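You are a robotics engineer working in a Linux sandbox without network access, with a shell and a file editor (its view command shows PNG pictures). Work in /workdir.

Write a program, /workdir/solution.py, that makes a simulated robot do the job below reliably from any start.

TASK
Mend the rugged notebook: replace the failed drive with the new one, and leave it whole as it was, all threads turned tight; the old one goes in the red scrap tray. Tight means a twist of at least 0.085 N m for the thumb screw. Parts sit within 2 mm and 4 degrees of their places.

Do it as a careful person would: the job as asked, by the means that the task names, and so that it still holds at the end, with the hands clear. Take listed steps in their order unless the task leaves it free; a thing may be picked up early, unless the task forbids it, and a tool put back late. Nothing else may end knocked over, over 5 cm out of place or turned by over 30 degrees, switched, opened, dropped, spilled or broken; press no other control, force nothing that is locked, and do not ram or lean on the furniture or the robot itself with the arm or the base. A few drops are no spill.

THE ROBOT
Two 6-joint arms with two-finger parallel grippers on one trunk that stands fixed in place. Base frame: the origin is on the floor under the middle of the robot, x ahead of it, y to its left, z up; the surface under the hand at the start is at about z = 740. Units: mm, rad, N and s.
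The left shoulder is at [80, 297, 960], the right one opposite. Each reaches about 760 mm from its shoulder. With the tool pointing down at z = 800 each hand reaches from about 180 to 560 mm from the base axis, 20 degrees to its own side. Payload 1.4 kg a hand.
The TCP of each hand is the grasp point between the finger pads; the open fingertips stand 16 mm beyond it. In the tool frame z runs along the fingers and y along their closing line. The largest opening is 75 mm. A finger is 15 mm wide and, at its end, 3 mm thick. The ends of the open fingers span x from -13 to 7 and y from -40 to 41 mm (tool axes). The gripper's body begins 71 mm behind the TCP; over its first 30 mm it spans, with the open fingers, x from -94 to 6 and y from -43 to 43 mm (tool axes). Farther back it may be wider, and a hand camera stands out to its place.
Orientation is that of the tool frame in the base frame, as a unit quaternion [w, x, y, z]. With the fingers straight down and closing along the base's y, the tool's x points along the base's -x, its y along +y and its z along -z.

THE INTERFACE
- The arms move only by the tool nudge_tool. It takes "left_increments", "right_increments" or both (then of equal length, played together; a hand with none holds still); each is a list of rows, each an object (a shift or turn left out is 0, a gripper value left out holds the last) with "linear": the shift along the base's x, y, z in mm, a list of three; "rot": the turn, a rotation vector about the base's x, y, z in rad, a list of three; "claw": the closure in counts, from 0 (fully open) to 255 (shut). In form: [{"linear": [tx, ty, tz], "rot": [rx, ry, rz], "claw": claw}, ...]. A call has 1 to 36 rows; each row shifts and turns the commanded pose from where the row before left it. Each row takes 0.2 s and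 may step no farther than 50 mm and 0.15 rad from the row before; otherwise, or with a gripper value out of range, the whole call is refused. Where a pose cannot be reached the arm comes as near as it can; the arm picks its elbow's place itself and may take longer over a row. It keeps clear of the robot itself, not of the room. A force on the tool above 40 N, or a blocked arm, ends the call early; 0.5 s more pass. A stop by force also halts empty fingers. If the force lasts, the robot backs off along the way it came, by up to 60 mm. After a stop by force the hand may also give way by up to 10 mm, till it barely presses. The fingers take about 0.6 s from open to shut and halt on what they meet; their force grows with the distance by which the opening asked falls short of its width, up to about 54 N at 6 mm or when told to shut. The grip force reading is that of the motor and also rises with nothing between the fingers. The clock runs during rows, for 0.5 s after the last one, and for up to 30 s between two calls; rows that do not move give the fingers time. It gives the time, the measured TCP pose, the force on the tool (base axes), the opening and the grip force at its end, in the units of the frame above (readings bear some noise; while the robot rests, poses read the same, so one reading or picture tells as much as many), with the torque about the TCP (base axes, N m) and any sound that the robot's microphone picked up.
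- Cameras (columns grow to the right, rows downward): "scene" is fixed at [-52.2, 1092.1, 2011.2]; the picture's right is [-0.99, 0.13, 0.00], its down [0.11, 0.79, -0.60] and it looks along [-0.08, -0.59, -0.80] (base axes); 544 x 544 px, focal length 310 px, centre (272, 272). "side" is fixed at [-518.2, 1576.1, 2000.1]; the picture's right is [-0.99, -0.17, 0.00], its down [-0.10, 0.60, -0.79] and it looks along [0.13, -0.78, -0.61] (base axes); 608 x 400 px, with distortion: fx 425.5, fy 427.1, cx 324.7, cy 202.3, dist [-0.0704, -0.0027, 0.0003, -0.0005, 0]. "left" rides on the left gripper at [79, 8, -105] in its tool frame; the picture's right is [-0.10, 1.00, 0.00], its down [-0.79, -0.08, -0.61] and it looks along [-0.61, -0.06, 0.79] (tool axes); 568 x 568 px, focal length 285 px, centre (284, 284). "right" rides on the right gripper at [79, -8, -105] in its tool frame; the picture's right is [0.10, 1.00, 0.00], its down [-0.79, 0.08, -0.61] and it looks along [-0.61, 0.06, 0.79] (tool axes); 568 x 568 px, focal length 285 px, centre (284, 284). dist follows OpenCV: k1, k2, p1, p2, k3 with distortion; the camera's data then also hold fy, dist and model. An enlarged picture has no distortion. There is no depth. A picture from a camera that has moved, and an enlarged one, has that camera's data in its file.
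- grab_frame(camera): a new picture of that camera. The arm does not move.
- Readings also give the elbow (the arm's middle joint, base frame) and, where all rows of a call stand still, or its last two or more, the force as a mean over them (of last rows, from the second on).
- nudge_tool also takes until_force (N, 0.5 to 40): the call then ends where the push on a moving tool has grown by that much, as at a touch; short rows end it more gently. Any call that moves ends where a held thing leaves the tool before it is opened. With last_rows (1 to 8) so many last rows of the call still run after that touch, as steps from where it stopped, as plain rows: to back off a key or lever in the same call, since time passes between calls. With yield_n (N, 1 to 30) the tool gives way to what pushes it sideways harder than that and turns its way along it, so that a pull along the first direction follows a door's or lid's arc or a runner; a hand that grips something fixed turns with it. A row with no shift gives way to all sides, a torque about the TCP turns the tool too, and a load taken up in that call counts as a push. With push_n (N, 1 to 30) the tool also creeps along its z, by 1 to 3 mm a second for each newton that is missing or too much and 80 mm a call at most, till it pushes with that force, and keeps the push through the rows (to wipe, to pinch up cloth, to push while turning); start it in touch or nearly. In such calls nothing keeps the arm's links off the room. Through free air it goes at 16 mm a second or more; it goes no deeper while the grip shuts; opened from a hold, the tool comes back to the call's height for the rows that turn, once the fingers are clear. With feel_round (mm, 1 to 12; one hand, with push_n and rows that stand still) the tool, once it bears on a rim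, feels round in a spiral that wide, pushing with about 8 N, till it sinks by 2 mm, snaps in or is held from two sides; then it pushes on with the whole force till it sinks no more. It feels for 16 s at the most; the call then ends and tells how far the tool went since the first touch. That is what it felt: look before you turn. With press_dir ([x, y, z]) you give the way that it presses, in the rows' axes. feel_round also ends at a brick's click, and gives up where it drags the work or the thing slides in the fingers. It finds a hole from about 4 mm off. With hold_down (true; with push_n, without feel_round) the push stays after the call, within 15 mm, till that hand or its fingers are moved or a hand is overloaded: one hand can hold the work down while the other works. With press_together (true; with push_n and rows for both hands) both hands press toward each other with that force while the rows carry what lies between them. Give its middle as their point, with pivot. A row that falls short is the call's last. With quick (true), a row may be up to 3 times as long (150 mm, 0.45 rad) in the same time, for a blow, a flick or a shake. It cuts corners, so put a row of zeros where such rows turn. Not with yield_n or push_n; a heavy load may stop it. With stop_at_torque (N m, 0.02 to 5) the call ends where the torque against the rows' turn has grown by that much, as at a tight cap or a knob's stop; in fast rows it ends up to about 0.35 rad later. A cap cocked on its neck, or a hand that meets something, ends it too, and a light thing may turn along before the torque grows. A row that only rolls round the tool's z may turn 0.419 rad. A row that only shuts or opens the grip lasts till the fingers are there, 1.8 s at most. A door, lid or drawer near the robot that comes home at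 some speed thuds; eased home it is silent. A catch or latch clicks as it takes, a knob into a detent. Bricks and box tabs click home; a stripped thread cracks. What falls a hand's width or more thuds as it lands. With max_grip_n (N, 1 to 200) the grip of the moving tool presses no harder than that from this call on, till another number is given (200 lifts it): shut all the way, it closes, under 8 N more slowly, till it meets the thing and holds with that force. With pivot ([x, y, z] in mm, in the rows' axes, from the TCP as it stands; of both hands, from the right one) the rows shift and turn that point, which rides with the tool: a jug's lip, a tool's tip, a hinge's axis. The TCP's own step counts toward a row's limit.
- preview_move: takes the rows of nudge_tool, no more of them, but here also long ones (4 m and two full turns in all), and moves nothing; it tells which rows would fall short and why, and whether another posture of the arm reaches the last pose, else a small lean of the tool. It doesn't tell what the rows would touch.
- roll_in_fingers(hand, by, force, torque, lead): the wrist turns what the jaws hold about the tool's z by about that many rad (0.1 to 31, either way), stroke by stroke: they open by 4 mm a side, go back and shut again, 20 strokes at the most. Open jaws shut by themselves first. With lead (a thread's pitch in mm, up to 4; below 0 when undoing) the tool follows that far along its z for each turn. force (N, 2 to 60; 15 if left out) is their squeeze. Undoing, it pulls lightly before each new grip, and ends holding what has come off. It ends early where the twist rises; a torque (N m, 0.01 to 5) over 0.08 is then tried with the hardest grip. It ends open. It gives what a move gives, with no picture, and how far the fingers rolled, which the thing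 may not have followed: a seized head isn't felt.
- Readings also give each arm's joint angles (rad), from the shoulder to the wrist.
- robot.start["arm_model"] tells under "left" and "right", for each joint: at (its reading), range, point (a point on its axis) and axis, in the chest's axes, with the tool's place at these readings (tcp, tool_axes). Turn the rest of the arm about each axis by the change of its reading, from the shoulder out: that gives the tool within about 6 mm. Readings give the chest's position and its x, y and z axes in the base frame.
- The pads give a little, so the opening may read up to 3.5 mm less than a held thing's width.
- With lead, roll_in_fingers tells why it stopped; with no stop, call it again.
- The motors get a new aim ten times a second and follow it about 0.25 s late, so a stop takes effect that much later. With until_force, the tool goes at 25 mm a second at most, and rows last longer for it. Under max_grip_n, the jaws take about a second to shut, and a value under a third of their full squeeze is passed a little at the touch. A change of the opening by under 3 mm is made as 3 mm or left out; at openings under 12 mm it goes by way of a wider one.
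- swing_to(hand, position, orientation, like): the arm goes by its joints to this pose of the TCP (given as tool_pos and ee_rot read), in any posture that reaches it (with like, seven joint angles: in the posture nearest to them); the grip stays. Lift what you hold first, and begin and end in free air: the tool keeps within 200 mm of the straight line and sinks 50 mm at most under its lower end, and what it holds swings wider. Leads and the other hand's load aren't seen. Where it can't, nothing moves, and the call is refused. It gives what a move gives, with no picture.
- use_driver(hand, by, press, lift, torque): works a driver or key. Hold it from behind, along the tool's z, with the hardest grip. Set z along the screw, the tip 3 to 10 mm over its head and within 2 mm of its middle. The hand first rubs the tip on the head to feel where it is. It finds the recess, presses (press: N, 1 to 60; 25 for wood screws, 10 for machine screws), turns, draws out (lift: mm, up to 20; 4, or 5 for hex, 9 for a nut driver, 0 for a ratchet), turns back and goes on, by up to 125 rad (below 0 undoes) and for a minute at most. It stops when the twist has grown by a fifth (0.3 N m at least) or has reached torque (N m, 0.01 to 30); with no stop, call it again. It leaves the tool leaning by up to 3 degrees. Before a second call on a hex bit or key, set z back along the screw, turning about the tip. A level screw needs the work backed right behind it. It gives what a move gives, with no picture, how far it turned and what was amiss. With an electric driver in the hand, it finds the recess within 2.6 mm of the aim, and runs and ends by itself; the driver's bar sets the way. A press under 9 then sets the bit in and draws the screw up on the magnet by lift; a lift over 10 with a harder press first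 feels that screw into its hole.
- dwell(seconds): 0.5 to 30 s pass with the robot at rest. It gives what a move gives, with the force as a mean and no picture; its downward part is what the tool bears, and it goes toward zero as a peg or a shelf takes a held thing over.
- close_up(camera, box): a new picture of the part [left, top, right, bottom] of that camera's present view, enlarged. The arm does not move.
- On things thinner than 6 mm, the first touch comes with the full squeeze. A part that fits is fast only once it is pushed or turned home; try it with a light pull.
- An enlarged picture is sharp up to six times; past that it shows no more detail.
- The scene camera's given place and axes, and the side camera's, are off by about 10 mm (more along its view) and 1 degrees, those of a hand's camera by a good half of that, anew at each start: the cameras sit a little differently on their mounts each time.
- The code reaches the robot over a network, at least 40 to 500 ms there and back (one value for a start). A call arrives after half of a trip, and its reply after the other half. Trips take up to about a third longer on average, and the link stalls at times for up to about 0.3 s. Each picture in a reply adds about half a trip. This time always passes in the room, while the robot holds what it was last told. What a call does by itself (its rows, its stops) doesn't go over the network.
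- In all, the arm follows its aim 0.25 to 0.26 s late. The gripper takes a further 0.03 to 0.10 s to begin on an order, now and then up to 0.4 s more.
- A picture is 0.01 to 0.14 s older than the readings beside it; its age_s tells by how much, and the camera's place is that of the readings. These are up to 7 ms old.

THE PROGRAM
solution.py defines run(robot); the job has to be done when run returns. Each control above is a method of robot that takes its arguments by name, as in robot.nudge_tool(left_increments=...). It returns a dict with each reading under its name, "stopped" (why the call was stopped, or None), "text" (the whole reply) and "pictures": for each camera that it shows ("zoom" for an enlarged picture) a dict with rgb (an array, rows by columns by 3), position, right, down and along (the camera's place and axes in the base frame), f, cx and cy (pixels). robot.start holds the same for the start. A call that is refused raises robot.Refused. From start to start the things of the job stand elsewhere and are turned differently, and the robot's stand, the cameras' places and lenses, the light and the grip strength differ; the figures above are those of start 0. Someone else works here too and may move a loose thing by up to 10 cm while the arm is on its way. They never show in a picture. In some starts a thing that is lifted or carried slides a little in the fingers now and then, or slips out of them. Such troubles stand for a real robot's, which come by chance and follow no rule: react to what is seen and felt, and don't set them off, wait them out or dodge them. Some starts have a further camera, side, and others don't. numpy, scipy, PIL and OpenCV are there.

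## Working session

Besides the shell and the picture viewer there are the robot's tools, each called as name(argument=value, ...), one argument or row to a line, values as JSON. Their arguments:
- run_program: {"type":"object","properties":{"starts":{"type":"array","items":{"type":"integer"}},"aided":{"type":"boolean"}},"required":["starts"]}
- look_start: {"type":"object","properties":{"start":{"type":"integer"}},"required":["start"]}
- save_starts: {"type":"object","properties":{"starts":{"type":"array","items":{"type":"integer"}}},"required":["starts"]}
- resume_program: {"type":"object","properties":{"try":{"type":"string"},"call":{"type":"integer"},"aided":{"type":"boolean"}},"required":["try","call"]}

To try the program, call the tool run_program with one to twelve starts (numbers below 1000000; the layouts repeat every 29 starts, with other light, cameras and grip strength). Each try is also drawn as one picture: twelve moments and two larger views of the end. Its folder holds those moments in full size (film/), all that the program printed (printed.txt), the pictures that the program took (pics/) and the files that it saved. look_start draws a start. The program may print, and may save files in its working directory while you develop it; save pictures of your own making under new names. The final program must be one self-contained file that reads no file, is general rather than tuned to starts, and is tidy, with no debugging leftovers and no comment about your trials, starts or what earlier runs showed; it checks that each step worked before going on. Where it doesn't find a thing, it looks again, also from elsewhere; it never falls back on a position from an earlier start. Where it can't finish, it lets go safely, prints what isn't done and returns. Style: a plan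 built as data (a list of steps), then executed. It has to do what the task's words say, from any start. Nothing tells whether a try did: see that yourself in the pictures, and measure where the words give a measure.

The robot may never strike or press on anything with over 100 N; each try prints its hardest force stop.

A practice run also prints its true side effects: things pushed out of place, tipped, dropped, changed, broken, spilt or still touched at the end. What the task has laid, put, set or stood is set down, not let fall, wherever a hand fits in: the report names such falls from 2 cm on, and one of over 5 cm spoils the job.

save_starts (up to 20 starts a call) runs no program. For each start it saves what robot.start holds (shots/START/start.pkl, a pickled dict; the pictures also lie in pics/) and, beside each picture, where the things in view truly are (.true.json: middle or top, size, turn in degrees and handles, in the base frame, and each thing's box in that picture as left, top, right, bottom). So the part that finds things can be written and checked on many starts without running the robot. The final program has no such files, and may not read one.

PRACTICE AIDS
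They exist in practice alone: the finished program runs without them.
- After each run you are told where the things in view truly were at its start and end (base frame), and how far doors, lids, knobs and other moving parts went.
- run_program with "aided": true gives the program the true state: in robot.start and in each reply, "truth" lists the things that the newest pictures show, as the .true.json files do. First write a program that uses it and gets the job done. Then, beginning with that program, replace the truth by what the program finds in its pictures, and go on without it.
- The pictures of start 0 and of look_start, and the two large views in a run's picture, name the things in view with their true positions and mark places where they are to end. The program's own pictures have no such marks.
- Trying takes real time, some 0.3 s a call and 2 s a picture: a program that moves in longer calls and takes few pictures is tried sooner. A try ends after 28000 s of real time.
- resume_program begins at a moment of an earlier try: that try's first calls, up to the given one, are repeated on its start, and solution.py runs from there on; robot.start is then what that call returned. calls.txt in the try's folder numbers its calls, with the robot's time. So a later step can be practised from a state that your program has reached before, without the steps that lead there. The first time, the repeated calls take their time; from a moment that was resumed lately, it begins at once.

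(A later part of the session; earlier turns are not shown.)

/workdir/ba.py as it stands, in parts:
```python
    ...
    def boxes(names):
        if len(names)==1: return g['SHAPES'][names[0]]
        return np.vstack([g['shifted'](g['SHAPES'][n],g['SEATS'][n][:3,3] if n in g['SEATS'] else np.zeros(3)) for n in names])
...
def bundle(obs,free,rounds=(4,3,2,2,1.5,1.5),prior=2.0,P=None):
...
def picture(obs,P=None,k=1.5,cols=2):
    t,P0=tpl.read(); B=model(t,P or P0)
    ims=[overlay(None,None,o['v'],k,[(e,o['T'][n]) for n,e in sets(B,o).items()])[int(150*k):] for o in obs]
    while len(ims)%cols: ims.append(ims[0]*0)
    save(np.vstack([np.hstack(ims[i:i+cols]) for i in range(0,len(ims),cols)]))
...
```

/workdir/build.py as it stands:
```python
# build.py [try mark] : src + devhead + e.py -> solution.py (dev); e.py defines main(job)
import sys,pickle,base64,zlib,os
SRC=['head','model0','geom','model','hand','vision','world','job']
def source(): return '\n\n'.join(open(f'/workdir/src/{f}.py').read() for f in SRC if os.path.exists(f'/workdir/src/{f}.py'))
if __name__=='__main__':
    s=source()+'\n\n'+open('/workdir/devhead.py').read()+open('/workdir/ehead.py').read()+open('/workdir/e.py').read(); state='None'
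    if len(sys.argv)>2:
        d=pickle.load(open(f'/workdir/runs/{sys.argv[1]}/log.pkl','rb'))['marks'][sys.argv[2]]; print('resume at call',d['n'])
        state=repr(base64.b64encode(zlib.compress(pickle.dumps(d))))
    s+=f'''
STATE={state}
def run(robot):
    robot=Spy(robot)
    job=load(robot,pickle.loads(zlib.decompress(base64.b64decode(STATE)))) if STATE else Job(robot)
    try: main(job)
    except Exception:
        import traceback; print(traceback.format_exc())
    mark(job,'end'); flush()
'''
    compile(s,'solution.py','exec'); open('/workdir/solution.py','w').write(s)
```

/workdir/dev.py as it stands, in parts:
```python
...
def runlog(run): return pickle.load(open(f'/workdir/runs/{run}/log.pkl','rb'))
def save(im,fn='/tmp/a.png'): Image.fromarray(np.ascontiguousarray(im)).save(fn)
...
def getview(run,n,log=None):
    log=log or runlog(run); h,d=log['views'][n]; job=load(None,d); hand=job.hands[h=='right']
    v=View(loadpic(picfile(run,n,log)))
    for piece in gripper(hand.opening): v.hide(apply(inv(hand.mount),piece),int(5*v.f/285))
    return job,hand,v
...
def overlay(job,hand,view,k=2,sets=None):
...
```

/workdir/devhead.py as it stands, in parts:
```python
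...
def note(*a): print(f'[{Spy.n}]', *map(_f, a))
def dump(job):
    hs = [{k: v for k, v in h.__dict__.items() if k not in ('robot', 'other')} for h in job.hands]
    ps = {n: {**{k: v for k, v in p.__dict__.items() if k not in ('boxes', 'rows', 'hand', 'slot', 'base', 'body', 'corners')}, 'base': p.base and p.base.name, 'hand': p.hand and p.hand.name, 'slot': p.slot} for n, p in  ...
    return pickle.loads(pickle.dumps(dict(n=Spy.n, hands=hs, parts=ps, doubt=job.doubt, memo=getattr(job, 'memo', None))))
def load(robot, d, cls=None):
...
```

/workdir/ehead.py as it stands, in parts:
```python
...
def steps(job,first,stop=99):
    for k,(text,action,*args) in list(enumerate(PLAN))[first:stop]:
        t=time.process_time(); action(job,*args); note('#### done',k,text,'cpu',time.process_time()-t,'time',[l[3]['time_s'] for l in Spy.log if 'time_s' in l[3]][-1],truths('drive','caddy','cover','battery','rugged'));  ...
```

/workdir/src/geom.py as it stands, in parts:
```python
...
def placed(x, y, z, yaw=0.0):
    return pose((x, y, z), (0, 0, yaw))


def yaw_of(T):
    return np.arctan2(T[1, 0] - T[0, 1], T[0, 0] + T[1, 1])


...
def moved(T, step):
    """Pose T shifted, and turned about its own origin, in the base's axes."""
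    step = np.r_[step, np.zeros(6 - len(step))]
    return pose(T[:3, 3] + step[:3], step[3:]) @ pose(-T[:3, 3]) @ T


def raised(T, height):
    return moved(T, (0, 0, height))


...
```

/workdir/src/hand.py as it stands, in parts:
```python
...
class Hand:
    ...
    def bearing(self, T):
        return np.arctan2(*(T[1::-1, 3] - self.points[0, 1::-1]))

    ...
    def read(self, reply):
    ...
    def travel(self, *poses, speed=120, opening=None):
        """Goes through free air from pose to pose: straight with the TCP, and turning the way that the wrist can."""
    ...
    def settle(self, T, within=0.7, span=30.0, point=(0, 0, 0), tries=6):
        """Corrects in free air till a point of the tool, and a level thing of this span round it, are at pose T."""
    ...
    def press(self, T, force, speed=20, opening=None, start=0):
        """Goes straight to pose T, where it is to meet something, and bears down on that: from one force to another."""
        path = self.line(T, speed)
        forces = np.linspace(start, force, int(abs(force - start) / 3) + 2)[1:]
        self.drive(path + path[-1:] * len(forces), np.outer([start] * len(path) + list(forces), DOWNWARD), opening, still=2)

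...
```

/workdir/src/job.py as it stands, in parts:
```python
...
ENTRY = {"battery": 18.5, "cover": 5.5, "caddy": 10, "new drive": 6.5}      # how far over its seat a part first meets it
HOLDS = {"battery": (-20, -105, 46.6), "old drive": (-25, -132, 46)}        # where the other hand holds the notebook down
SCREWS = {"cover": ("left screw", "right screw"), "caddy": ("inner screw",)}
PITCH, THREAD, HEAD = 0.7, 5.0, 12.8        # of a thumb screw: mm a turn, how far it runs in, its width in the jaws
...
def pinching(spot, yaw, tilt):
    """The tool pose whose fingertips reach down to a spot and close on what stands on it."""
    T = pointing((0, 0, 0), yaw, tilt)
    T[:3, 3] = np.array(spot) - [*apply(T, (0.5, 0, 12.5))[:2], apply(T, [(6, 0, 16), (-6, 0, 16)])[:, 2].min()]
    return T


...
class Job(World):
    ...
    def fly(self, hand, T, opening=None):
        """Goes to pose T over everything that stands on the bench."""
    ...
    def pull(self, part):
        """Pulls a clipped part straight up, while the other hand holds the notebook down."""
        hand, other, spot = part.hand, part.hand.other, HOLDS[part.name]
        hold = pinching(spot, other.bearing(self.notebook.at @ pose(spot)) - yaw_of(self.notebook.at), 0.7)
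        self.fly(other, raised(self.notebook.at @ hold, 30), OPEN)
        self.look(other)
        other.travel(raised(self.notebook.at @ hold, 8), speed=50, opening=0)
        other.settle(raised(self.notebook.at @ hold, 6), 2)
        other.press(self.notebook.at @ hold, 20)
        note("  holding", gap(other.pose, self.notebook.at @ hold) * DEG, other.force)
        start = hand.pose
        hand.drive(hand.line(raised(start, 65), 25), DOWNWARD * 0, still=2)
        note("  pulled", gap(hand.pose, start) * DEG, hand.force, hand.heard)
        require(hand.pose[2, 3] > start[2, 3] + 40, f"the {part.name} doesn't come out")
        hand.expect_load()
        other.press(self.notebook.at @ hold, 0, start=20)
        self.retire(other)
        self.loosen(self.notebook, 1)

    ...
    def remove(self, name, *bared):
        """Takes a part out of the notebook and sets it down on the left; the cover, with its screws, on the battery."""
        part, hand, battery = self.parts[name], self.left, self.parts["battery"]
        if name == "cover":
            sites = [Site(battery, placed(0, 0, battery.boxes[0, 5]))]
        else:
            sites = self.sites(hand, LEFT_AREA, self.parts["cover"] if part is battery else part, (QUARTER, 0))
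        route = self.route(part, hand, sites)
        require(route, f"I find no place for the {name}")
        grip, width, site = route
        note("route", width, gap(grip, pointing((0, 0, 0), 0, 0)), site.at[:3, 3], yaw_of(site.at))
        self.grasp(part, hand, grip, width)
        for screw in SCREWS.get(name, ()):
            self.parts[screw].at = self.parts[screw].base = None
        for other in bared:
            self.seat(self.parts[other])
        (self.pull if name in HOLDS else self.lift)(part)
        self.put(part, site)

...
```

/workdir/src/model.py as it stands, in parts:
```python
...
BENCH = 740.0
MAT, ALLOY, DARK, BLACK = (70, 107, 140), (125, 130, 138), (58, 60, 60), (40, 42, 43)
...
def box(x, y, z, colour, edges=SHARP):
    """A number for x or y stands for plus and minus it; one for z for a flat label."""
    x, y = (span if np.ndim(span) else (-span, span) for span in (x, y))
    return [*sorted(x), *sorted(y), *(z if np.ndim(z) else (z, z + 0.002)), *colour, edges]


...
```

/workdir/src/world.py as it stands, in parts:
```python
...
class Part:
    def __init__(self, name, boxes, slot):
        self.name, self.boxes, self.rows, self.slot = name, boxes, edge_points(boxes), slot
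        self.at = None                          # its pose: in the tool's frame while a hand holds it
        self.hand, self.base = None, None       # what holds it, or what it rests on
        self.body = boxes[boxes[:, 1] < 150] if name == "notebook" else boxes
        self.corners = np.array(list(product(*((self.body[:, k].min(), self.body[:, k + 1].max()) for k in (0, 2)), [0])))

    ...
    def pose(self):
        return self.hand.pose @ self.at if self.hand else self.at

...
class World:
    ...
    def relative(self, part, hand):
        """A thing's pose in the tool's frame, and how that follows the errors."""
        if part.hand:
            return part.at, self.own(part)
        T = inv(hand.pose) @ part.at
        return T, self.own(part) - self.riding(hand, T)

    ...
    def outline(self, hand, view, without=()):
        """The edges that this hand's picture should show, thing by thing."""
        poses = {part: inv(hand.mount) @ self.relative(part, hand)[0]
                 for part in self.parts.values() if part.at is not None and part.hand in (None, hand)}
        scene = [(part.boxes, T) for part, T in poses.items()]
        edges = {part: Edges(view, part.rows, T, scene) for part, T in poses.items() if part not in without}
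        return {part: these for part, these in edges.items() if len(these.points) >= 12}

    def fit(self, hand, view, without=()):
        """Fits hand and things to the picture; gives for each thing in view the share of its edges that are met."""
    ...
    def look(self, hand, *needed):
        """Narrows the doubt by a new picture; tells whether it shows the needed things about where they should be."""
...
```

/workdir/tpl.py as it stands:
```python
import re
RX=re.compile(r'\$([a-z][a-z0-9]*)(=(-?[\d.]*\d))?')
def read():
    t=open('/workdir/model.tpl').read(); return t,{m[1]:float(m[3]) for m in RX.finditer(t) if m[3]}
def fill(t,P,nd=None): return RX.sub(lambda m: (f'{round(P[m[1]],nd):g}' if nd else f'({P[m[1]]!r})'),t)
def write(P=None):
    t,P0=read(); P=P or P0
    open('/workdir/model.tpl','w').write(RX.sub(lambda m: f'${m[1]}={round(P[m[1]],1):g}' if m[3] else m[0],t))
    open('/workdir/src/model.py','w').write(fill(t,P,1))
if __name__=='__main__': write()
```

View /workdir/runs/027_start1/film.png

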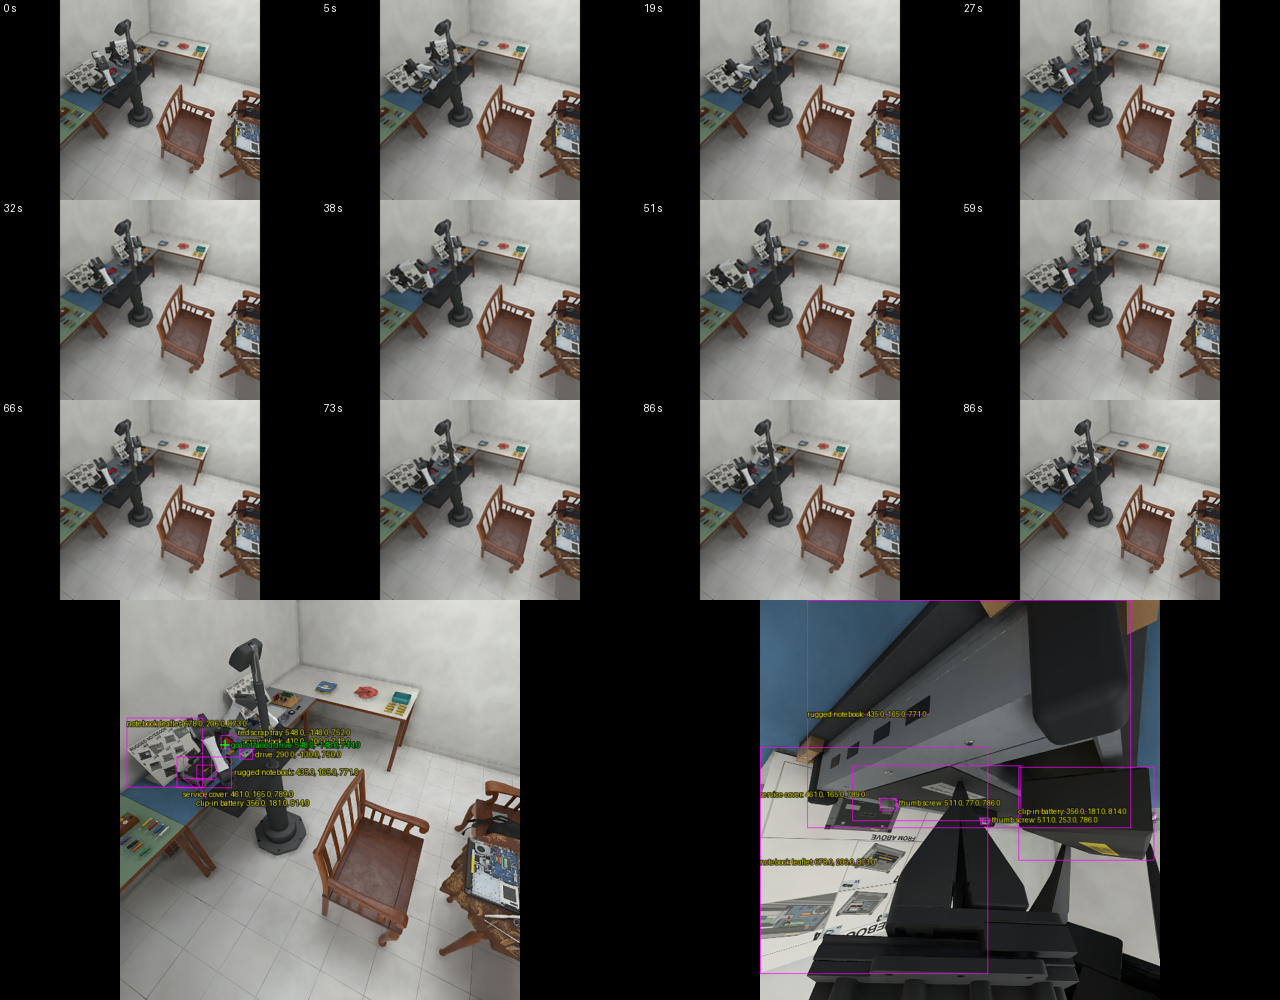

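```bash
cd /workdir && python - <<'EOF'
exec(open('/workdir/dev.py').read())
L=runlog('027_start1'); ims=[]
print(sorted(L['views']))
for n in (35,33,17):
    job,hand,v=getview('027_start1',n,L)
    job.fit(hand,v)
    im=overlay(job,hand,v,1.2).copy()
    ims.append(im)
save(np.hstack(ims))
import pickle
s=pickle.load(open('shots/1/start.pkl','rb')); m=s['arm_model']['left']
for k in m: print(k,np.round(m[k],2).tolist())
EOF
```

```text
[13, 15, 17, 20, 22, 25, 27, 29, 33, 35]
at [0.49, 0.19, 0.0, 1.52, 1.42, 1.56, 0.49]
range [[-2.58, 3.02], [-1.54, 2.06], [0.0, 0.0], [0.03, 3.05], [-1.54, 1.54], [0.03, 3.11], [-2.06, 2.06]]
point [[60.0, 300.0, -40.9], [77.6, 290.6, 0.0], [77.6, 290.6, 0.0], [122.2, 266.9, 259.1], [343.8, 148.9, 282.9], [378.9, 130.3, 209.1], [344.0, 148.5, 173.6]]
axis [[0.0, 0.0, -1.0], [0.47, 0.88, 0.0], [0.0, 0.0, 0.0], [0.47, 0.88, 0.0], [0.47, 0.88, 0.0], [0.88, -0.47, 0.0], [0.0, 0.01, 1.0]]Traceback (most recent call last):
  File "<stdin>", line 12, in <module>
    return _wrapfunc(a, 'round', decimals=decimals, out=out)
    return _wrapit(obj, method, *args, **kwds)
    result = getattr(arr, method)(*args, **kwds)
numpy._core._exceptions._UFuncOutputCastingError: Cannot cast ufunc 'multiply' output from dtype('float64') to dtype('bool') with casting rule 'same_kind'
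```

View /tmp/a.png

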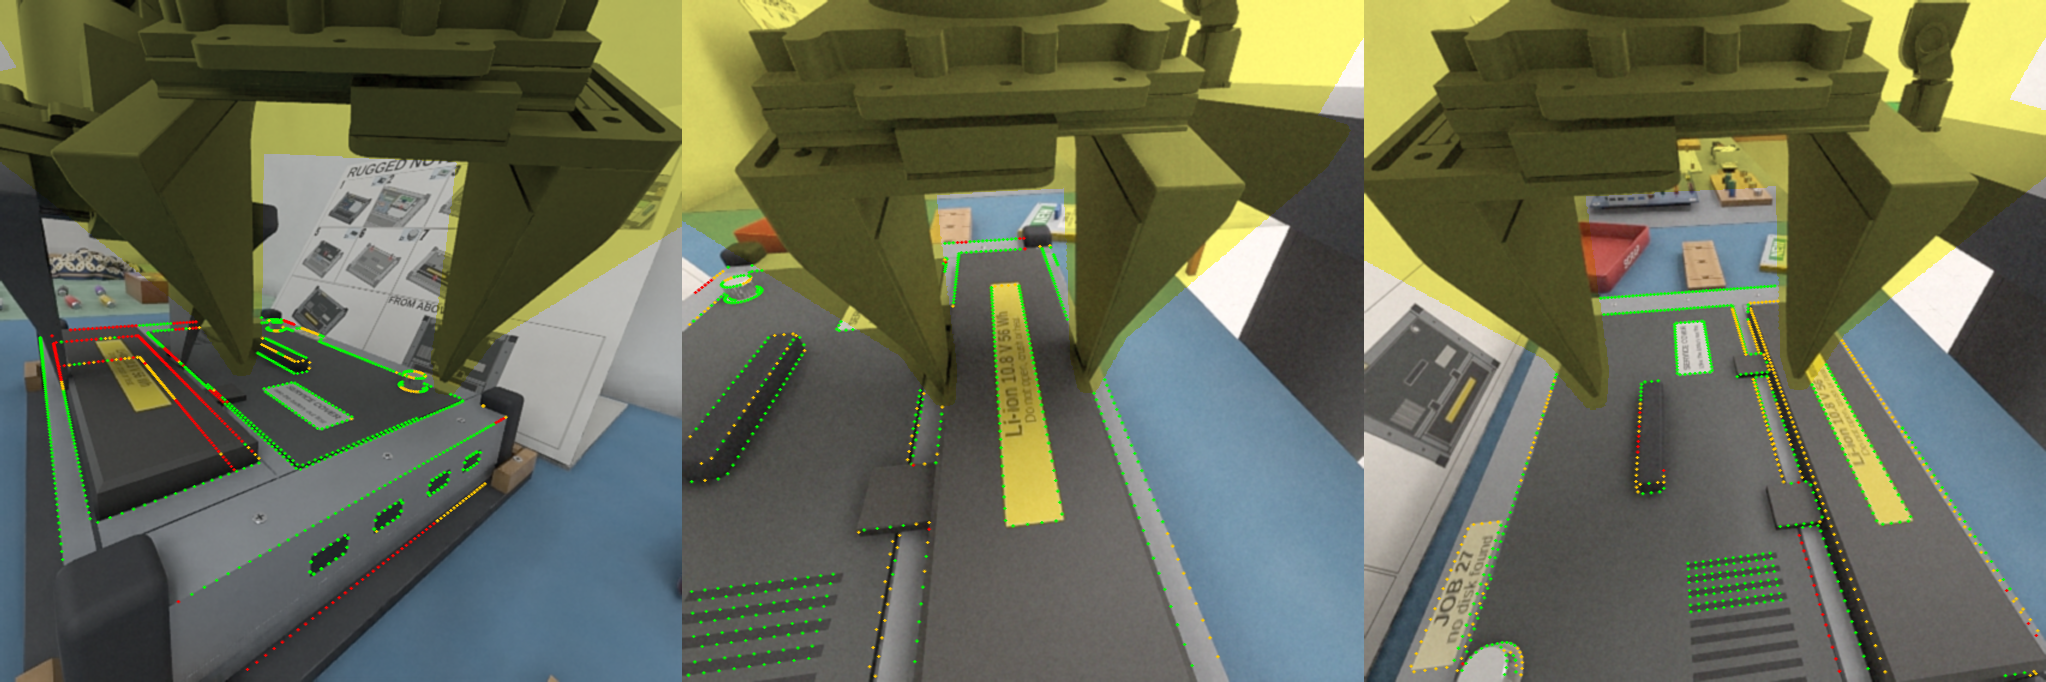

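```bash
cd /workdir && cp model.tpl /tmp/model.bak && python - <<'EOF'
t=open('model.tpl').read()
t=t.replace("box($bw=25.8, $bl=105, (0, $bh=28.3), DARK),","box($bw=26.2, $bl=105.2, (0, $bhs=25.5), DARK), box($bwt=23.5, $blt=102.5, ($bhs, $bh=28.3), DARK),\n       ")
open('model.tpl','w').write(t)
exec(open('/workdir/ba.py').read())
o3=pickle.load(open('/tmp/obs3.pkl','rb'))
obs=[o for o in o3 if any('battery' in n for n in o['T'])]
print([(o['name'],list(o['T'])) for o in obs])
L=runlog('027_start1')
G=('notebook', 'cover', 'battery', 'left screw', 'right screw')
for n in (15,17,20,22,27,29):
    job,hand,v=getview('027_start1',n,L); job.fit(hand,v); cam=inv(hand.mount)@inv(hand.pose)
    obs.append(dict(v=v,name=n,bench=cam@placed(0,0,BENCH),T={G:cam@job.notebook.at}))
P=bundle(obs,['bw','bl','bhs','bwt','blt','bh','bx','blw','bll','btx','bty0','bty1','btz1'],rounds=(3,2,2,1.5,1.5))
print([o['met'] for o in obs])
picture([obs[-6],obs[-5],obs[-4],obs[-1]],P)
pickle.dump(P,open('/tmp/P.pkl','wb')); pickle.dump(obs,open('/tmp/obs4.pkl','wb'))
EOF
```

```text
[(('010_start1', 12), [('notebook', 'cover', 'battery', 'left screw', 'right screw')]), (('010_start1', 14), [('notebook', 'cover', 'battery', 'left screw', 'right screw')]), (('010_start1', 17), [('notebook', 'cover', 'battery', 'left screw', 'right screw')])]
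5784/7548 6062/7320 6088/7334 6088/7338 6093/7344 
bw=26.0 bl=104.8 bhs=26.2 bwt=23.2 blt=102.2(0.3) bh=28.4 bx=-72.1 blw=7.1 bll=60.0 btx=46.0 bty0=36.1 bty1=53.9 btz1=22.0
[[0.84], [0.94], [0.98], [0.97], [0.85], [0.91], [0.83], [0.93], [0.92]]
```

View /tmp/a.png

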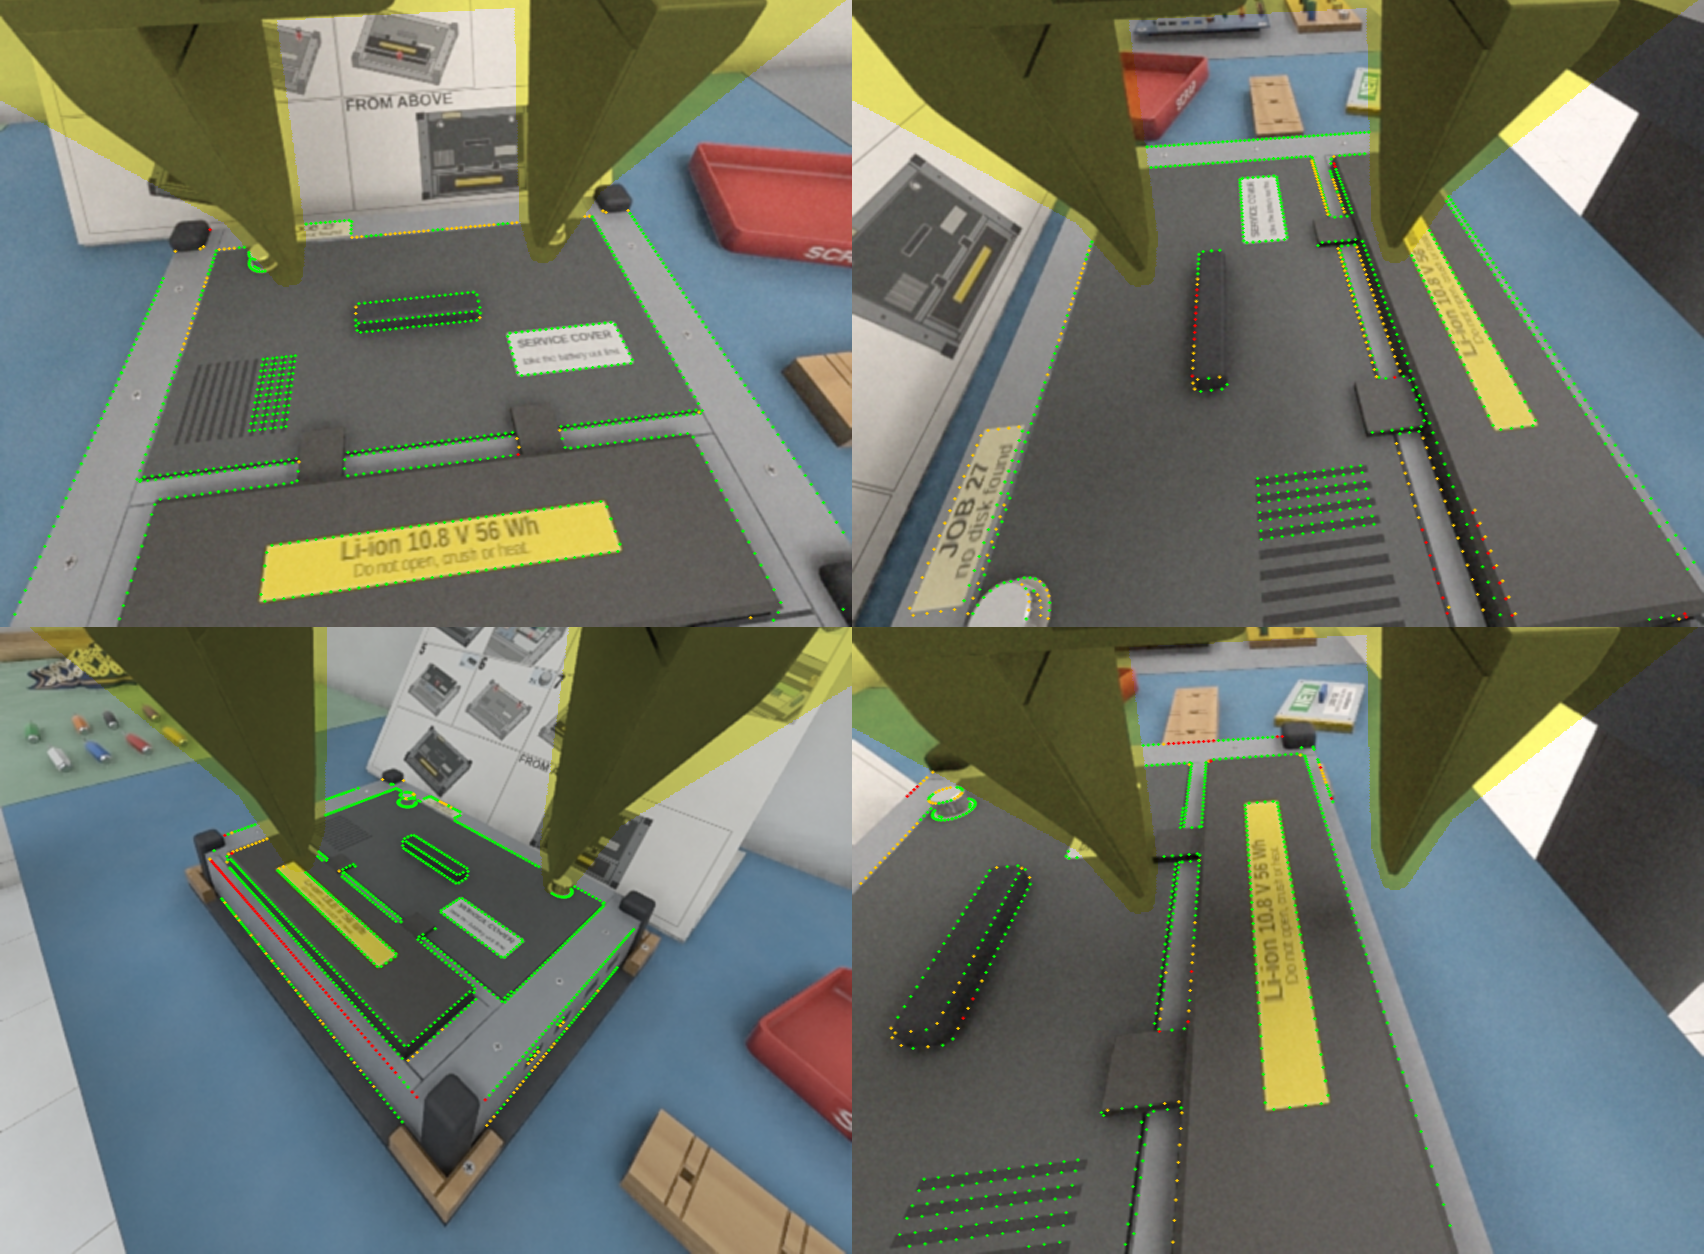

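```bash
cd /workdir && python - <<'EOF'
import tpl,pickle
tpl.write(pickle.load(open('/tmp/P.pkl','rb')))
j=open('src/job.py').read()
j=j.replace('''HOLDS = {"battery": (-20, -105, 46.6), "old drive": (-25, -132, 46)}        # where the other hand holds the notebook down
''','''RIM = (-52, -131, 46)       # where the other hand holds the notebook down
''')
a=j.index("        hand, other, spot = part.hand"); b=j.index("        note(\"  holding\"")
j=j[:a]+'''        hand, other = part.hand, part.hand.other
        hold = pinching(RIM, other.bearing(self.notebook.at @ pose(RIM)) - yaw_of(self.notebook.at) - 0.1, 0.85)
        self.fly(other, self.notebook.at @ moved(hold, (-30, -35, 40)), 0)
        self.look(other)
        other.travel(raised(self.notebook.at @ hold, 12), raised(self.notebook.at @ hold, 7), speed=60)
        other.settle(raised(self.notebook.at @ hold, 5), 2.5)
        other.press(self.notebook.at @ hold, 20)
'''+j[b:]
j=j.replace('''        other.press(self.notebook.at @ hold, 0, start=20)
''','''        other.press(self.notebook.at @ hold, 0, start=20)
        other.travel(raised(self.notebook.at @ hold, 12), self.notebook.at @ moved(hold, (-30, -35, 40)), speed=80)
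''')
j=j.replace("(self.pull if name in HOLDS else self.lift)(part)","(self.lift if name in SCREWS else self.pull)(part)")
j=j.replace("battery.boxes[0, 5]","battery.boxes[:, 5].max()")
open('src/job.py','w').write(j)
w=open('src/world.py').read()
w=w.replace('''        poses = {part: inv(hand.mount) @ self.relative(part, hand)[0]
                 for part in self.parts.values() if part.at is not None and part.hand in (None, hand)}
''','''        poses = {part: inv(hand.pose @ hand.mount) @ part.pose for part in self.parts.values() if part.at is not None}
''')
w=w.replace('''for part, T in poses.items() if part not in without}''','''for part, T in poses.items()
                 if part not in without and part.hand is not hand.other}''')
open('src/world.py','w').write(w)
EOF
cat > e.py <<'EOF'
def main(job):
    steps(job,1,5)
EOF
python build.py 027_start1 0
```

```text
resume at call 22
```

resume_program(
  try="027_start1",
  call=22,
  aided=true,
)

```text
start 1: the program ran to its end; ended at 617 s after 123 calls; force stops 0; side effects: none; picture: runs/028_start1/film.png
truly, at the start (base frame, mm): service cover middle [461.0, 165.0, 789.0], turned -90.0 degrees; drive middle [290.0, -130.0, 750.0], turned -110.0 degrees; clip-in battery middle [373.0, 165.0, 782.0], turned -90.0 degrees; thumb screw middle [511.0, 253.0, 786.0], turned -90.0 degrees; thumb screw middle [511.0, 77.0, 786.0], turned -90.0 degrees; red scrap tray top [548.0, -148.0, 744.0], turned -107.0 degrees; rugged notebook middle [435.0, 165.0, 771.0], turned -90.0 degrees; screw block middle [410.0, -100.0, 748.0], turned -90.0 degrees; steel thumb nut middle [281.0, -365.0, 757.0], turned 90.0 degrees; cooler clip middle [329.0, -365.0, 762.0], turned -90.0 degrees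; red scrap tray middle [548.0, -148.0, 752.0], turned -107.0 degrees; notebook leaflet middle [678.0, 206.0, 873.0], turned -90.0 degrees; cooler clip middle [329.0, -410.0, 762.0], turned -90.0 degrees
truly, at the end (base frame, mm): service cover middle [461.0, 166.0, 789.0], turned -90.0 degrees; drive middle [290.0, -130.0, 750.0], turned -110.0 degrees; clip-in battery middle [391.0, 410.0, 754.0], turned 0.0 degrees; thumb screw middle [502.0, 83.0, 793.0], turned 31.0 degrees; red scrap tray top [548.0, -148.0, 744.0], turned -107.0 degrees; rugged notebook middle [435.0, 165.0, 771.0], turned -90.0 degrees; notebook leaflet middle [678.0, 206.0, 873.0], turned -90.0 degrees; screw block middle [410.0, -100.0, 748.0], turned -90.0 degrees; cooler clip middle [329.0, -410.0, 762.0], turned -90.0 degrees; steel thumb nut middle [281.0, -411.0, 757.0], turned 90.0 degrees; steel thumb nut middle [281.0, -457.0, 757.0], turned 90.0 degrees; beeper middle [329.0, -455.0, 754.0], turned -90.0 degrees; cooler clip middle [329.0, -365.0, 762.0], turned -90.0 degrees; steel thumb nut middle [281.0, -365.0, 757.0], turned 90.0 degrees; parts block middle [305.0, -435.0, 746.0], turned -90.0 degrees; steel thumb nut middle [281.0, -503.0, 757.0], turned 90.0 degrees
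.77 right screw:1.00
[104]   screw [ 0.18  0.06 -0.47 -0.05 -0.04  0.  ] [('thumb screw', [511.0, 253.0, 791.0], 131.0, 0), ('thumb screw', [511.0, 77.0, 786.0], -90.0, 0)]
[107]   turn 0.33 12.20 -0.02 [-0.38  0.41 -1.6 ]
[109]   turn 0.67 12.80 -0.02 [ 0.1   1.98 -0.53]
[111]   turn 1.00 12.80 -0.01 [ 0.39  1.71 -0.09]
[113]   turn 1.34 12.80 -0.04 [-1.28  0.32  0.9 ]
[115]   turn 1.67 12.60 0.00 [-0.53  0.15 -0.66]
[117]   turn 2.01 12.80 -0.10 [ 0.07  0.91 -0.34]
[119]   turn 2.34 12.80 -0.04 [ 0.76  1.81 -0.53]
[121]   turn 2.67 12.60 -0.07 [-0.1   1.   -1.84]
[123]   turn 3.01 12.80 -0.07 [-0.33  0.53 -1.2 ]
[125]   turn 3.34 12.80 -0.04 [-0.86 -0.   -0.33]
[127]   turn 3.68 12.80 -0.06 [-0.83 -0.65  0.22]
[129]   turn 4.01 12.60 0.00 [ 0.71  0.86 -1.77]
[131]   turn 4.34 12.80 -0.03 [-1.64 -0.   -1.35]
[133]   turn 4.68 12.60 -0.14 [-0.32  1.36 -1.72]
[135]   turn 5.00 12.60 -0.16 [-1.47 -0.1  -1.81]
[137]   turn 5.00 12.60 -0.12 [-0.77  0.45  0.27]
[139]   turn 5.00 12.80 -0.06 [ 2.29 -1.98  2.47]
[143] look notebook:0.83 cover:0.77 right screw:0.11
[143]   loosened notebook:0.83 cover:0.77 right screw:0.29
[143]   without notebook:0.83 cover:0.77
[145] look notebook:0.86 cover:0.50 battery:0.74 right screw:0.05
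[145]   loosened notebook:0.87 cover:0.50 battery:0.74 right screw:0.38
[145]   without notebook:0.86 cover:0.50 battery:0.74
[145]   screw [ 0.01  0.    2.5   0.   -0.   -0.  ] [('thumb screw', [511.0, 253.0, 791.0], 131.0, 0), ('thumb screw', [502.0, 83.0, 793.0], 31.0, 90)]
Traceback (most recent call last):
  File "solution.py", line 1321, in run
    try: main(job)
         ~~~~^^^^^
  File "solution.py", line 1315, in main
    steps(job,1,5)
    ~~~~~^^^^^^^^^
  File "solution.py", line 1313, in steps
    t=time.process_time(); action(job,*args); note('#### done',k,text,'cpu',time.process_time()-t,'time',[l[3]['time_s'] for l in Spy.log if 'time_s' in l[3]][-1],truths('drive','caddy','cover','battery','rugged')); mark(job,str(k))
                           ~~~~~~^^^^^^^^^^^
  File "solution.py", line 1168, in undo
    self.work(self.parts[name], 1)
    ~~~~~~~~~^^^^^^^^^^^^^^^^^^^^^
  File "solution.py", line 1162, in work
    height = inspect(begin, end)
  File "solution.py", line 1134, in inspect
    require(seen, f"I don't see the {screw.name}")
    ~~~~~~~^^^^^^^^^^^^^^^^^^^^^^^^^^^^^^^^^^^^^^^
  File "solution.py", line 861, in require
    raise Trouble(complaint)
<run_path>.Trouble: I don't see the right screw

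[145] == mark end
```

```bash
cd /workdir && cut -c1-230 runs/028_start1/printed.txt | head -75; python - <<'EOF'
exec(open('/workdir/dev.py').read())
L=runlog('028_start1')
for l in L['log']:
    if 128<l[0]<146 or 86<l[0]<98:
        r=l[3]
        if l[1]=='nudge_tool': print(l[0],len(l[2]['left_increments']),r['time_s'],r['left_tool_pos'],r['left_opening'],r['left_grasp_force'],r['left_contact_force'],r['left_torque'],r.get('heard'))
EOF
```

```text
[25] sites 42
[25] route 51.60 [-0.    2.61 36.79 -0.2  -0.2  -1.56] [385.52 407.07   0.  ] 1.58
[27] look notebook:0.91 cover:0.99 battery:0.86 right screw:1.00
[29] look notebook:0.71 cover:0.95 battery:0.95 right screw:1.00
[30]   align 0.42 [-0.38 -0.15  0.12 -0.17 -0.29 -0.04]
[31]   at grip [-1.12  0.8  -0.69  0.21  0.36  0.09] [0.12 0.62 2.85]
[32]   shut 51.70 [-0.42  0.31 -0.85  0.17  0.13  0.04]
[33] look notebook:0.77 cover:0.98 battery:0.95 right screw:1.00
[35] look notebook:0.67 cover:0.93 right screw:1.00
[38]   holding [ 1.07 -4.14 -5.3  -0.52 -0.25 -0.32] [-0.59 -0.73 18.74]
[39] EXTRA heard:pop
[39]   pulled [-4.32  1.91 58.15  0.62  1.41  0.  ] [ 0.17  0.45 -5.14] pop
[44] look notebook:0.82 cover:1.00 battery:0.99
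[46] look notebook:0.75 cover:1.00 battery:0.98
[47]   put [-0.57 -0.88  0.58 -0.22  0.01 -0.01] [ 1.62 -0.86  2.27]
[51] look notebook:0.81 cover:1.00 battery:0.93
[51] #### done 1 take out the battery cpu 2.50 time 109.80 [('service cover', [461.0, 165.0, 789.0], -90.0, 0), ('drive', [290.0, -130.0, 750.0], -110.0, 0), ('clip-in battery', [391.0, 410.0, 754.0], 0.0, 0), ('rugged notebook', 
[51] == mark 1
[51] stroke 0.25 -1.60 1.40
[55] look notebook:0.67 cover:0.45 battery:0.69 left screw:1.00
[57] look notebook:0.77 cover:1.00 left screw:1.00 right screw:1.00
[57]   screw [ 0.07  0.07  0.01  0.06 -0.1  -0.  ] [('thumb screw', [511.0, 253.0, 786.0], -90.0, 0), ('thumb screw', [511.0, 77.0, 786.0], -90.0, 0)]
[62]   turn 0.34 12.40 -0.02 [-0.7  -0.07  0.53]
[64]   turn 0.67 12.80 -0.02 [-0.64  0.23 -0.48]
[66]   turn 1.01 12.60 -0.02 [-0.76  0.23  0.56]
[68]   turn 1.34 12.80 -0.06 [-0.53 -0.45 -0.08]
[70]   turn 1.68 12.80 -0.01 [-0.76 -0.8  -0.55]
[72]   turn 2.01 12.60 -0.06 [-0.18  0.49  0.24]
[74]   turn 2.35 12.60 -0.04 [-0.65 -0.4   0.27]
[76]   turn 2.68 12.80 -0.06 [-0.82 -0.21 -0.65]
[78]   turn 3.01 12.80 0.00 [-0.35  0.22  0.42]
[80]   turn 3.35 12.80 -0.06 [-0.6  -0.3  -0.16]
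[82]   turn 3.68 12.80 -0.03 [-1.13 -1.51 -1.04]
[84]   turn 4.02 12.80 -0.04 [-0.94 -0.83 -0.69]
[86]   turn 4.35 12.60 0.00 [-0.97  0.61 -0.37]
[88]   turn 4.69 12.80 0.00 [-0.52 -0.31  0.15]
[90]   turn 5.00 12.80 -0.03 [-0.73 -0.35 -0.47]
[92]   turn 5.00 12.60 -0.03 [-0.46 -0.32  0.58]
[96] look notebook:0.80 cover:0.90 left screw:1.00 right screw:1.00
[98] look notebook:0.68 cover:0.43 battery:0.68 left screw:0.86
[98]   screw [ 0.41  0.02  3.86 -0.02  0.27 -0.01] [('thumb screw', [511.0, 253.0, 791.0], 131.0, 0), ('thumb screw', [511.0, 77.0, 786.0], -90.0, 0)]
[98] #### done 2 undo the cover's left screw cpu 3.08 time 356.10 [('service cover', [461.0, 165.0, 789.0], -90.0, 0), ('drive', [290.0, -130.0, 750.0], -110.0, 0), ('clip-in battery', [391.0, 410.0, 754.0], 0.0, 0), ('rugged note
[98] == mark 2
[98] stroke 0.25 -1.96 1.04
[102] look notebook:0.74 cover:0.61 battery:0.73 right screw:0.87
[104] look notebook:0.86 cover:0.77 right screw:1.00
[104]   screw [ 0.18  0.06 -0.47 -0.05 -0.04  0.  ] [('thumb screw', [511.0, 253.0, 791.0], 131.0, 0), ('thumb screw', [511.0, 77.0, 786.0], -90.0, 0)]
[107]   turn 0.33 12.20 -0.02 [-0.38  0.41 -1.6 ]
[109]   turn 0.67 12.80 -0.02 [ 0.1   1.98 -0.53]
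[111]   turn 1.00 12.80 -0.01 [ 0.39  1.71 -0.09]
[113]   turn 1.34 12.80 -0.04 [-1.28  0.32  0.9 ]
[115]   turn 1.67 12.60 0.00 [-0.53  0.15 -0.66]
[117]   turn 2.01 12.80 -0.10 [ 0.07  0.91 -0.34]
[119]   turn 2.34 12.80 -0.04 [ 0.76  1.81 -0.53]
[121]   turn 2.67 12.60 -0.07 [-0.1   1.   -1.84]
[123]   turn 3.01 12.80 -0.07 [-0.33  0.53 -1.2 ]
[125]   turn 3.34 12.80 -0.04 [-0.86 -0.   -0.33]
[127]   turn 3.68 12.80 -0.06 [-0.83 -0.65  0.22]
[129]   turn 4.01 12.60 0.00 [ 0.71  0.86 -1.77]
[131]   turn 4.34 12.80 -0.03 [-1.64 -0.   -1.35]
[133]   turn 4.68 12.60 -0.14 [-0.32  1.36 -1.72]
[135]   turn 5.00 12.60 -0.16 [-1.47 -0.1  -1.81]
[137]   turn 5.00 12.60 -0.12 [-0.77  0.45  0.27]
[139]   turn 5.00 12.80 -0.06 [ 2.29 -1.98  2.47]
[143] look notebook:0.83 cover:0.77 right screw:0.11
[143]   loosened notebook:0.83 cover:0.77 right screw:0.29
[143]   without notebook:0.83 cover:0.77
[145] look notebook:0.86 cover:0.50 battery:0.74 right screw:0.05
[145]   loosened notebook:0.87 cover:0.50 battery:0.74 right screw:0.38
[145]   without notebook:0.86 cover:0.50 battery:0.74
[145]   screw [ 0.01  0.    2.5   0.   -0.   -0.  ] [('thumb screw', [511.0, 253.0, 791.0], 131.0, 0), ('thumb screw', [502.0, 83.0, 793.0], 31.0, 90)]
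Traceback (most recent call last):
  File "solution.py", line 1321, in run
    try: main(job)
         ~~~~^^^^^
87 26 305.3 [510.0, 253.4, 809.2] 26.5 0.1 [-3.8, 0.0, 0.1] [0.03, -0.04, 0.06] None
88 26 311.9 [511.9, 250.7, 809.5] 12.8 20.7 [-4.6, 0.8, -0.3] [-0.04, -0.06, 0.0] None
89 26 318.4 [511.1, 255.7, 808.9] 25.8 0.1 [-4.2, -1.0, 0.6] [0.02, -0.01, -0.02] None
90 26 324.8 [511.4, 249.4, 809.4] 12.8 20.9 [-4.1, 0.7, 0.2] [-0.02, -0.01, -0.03] None
91 26 331.3 [510.3, 253.9, 809.9] 25.8 0.0 [-3.5, 0.6, -0.3] [0.01, -0.03, -0.01] None
92 26 337.9 [511.5, 248.9, 810.3] 12.6 20.9 [-3.1, 0.9, 0.7] [-0.04, -0.02, -0.03] None
93 26 344.0 [511.7, 251.9, 808.0] 26.5 0.1 [-5.2, 0.8, 0.0] [0.01, -0.05, -0.01] None
94 5 345.6 [511.3, 254.9, 828.5] 26.5 0.1 [0.5, -0.1, -1.1] [-0.03, 0.0, -0.05] None
95 7 347.8 [510.8, 256.2, 829.2] 49.6 0.0 [4.2, -0.2, -0.7] [-0.01, 0.03, 0.02] None
97 36 356.1 [511.3, 250.7, 828.3] 49.6 0.0 [4.3, 0.3, 0.0] [-0.01, 0.05, -0.06] None
129 26 531.0 [511.3, 73.4, 808.6] 12.6 17.9 [4.4, -2.3, 2.7] [-0.01, 0.06, 0.0] None
130 26 537.0 [508.5, 74.4, 807.3] 26.5 0.2 [-5.0, 2.6, 0.1] [0.03, -0.04, 0.0] None
131 27 543.9 [509.0, 72.5, 809.6] 12.8 20.5 [-1.6, 1.3, -0.5] [-0.03, 0.03, -0.03] None
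132 27 550.5 [507.8, 73.3, 809.4] 25.8 0.1 [-4.4, 2.8, -0.6] [0.0, 0.0, 0.05] None
133 27 557.4 [510.3, 73.9, 809.2] 12.6 19.9 [-4.2, 3.8, -0.8] [-0.06, -0.07, -0.14] None
134 26 563.8 [509.9, 71.9, 809.0] 26.5 0.0 [1.5, -1.1, 0.0] [0.06, 0.02, 0.04] None
135 26 570.3 [509.2, 72.4, 809.8] 12.6 19.3 [-5.2, 3.0, -1.7] [-0.08, -0.02, -0.16] None
136 26 576.5 [509.6, 72.9, 812.1] 26.5 0.1 [-4.3, 3.7, 0.0] [0.0, -0.03, 0.07] None
137 26 583.4 [509.8, 73.0, 811.5] 12.6 19.8 [-6.6, 3.0, -0.1] [-0.03, -0.07, -0.12] None
138 26 590.4 [508.4, 73.8, 810.9] 26.5 0.0 [-4.8, 2.1, -0.5] [0.02, -0.01, 0.01] None
139 27 597.1 [513.1, 70.4, 814.4] 12.8 20.1 [-3.8, 1.9, 1.8] [-0.04, -0.03, -0.06] None
140 27 603.8 [512.2, 69.4, 813.9] 25.8 0.2 [-6.7, 4.2, 0.0] [0.01, -0.04, 0.08] None
141 4 605.2 [511.5, 73.6, 838.5] 25.8 0.0 [4.2, -1.3, -0.7] [-0.04, 0.01, -0.03] None
142 7 607.8 [509.1, 74.9, 831.5] 49.8 0.1 [-4.2, 2.4, 0.5] [-0.02, -0.04, 0.0] None
144 36 616.9 [504.0, 74.1, 819.7] 49.8 0.1 [8.9, -4.2, -0.7] [0.05, 0.04, -0.06] None
```

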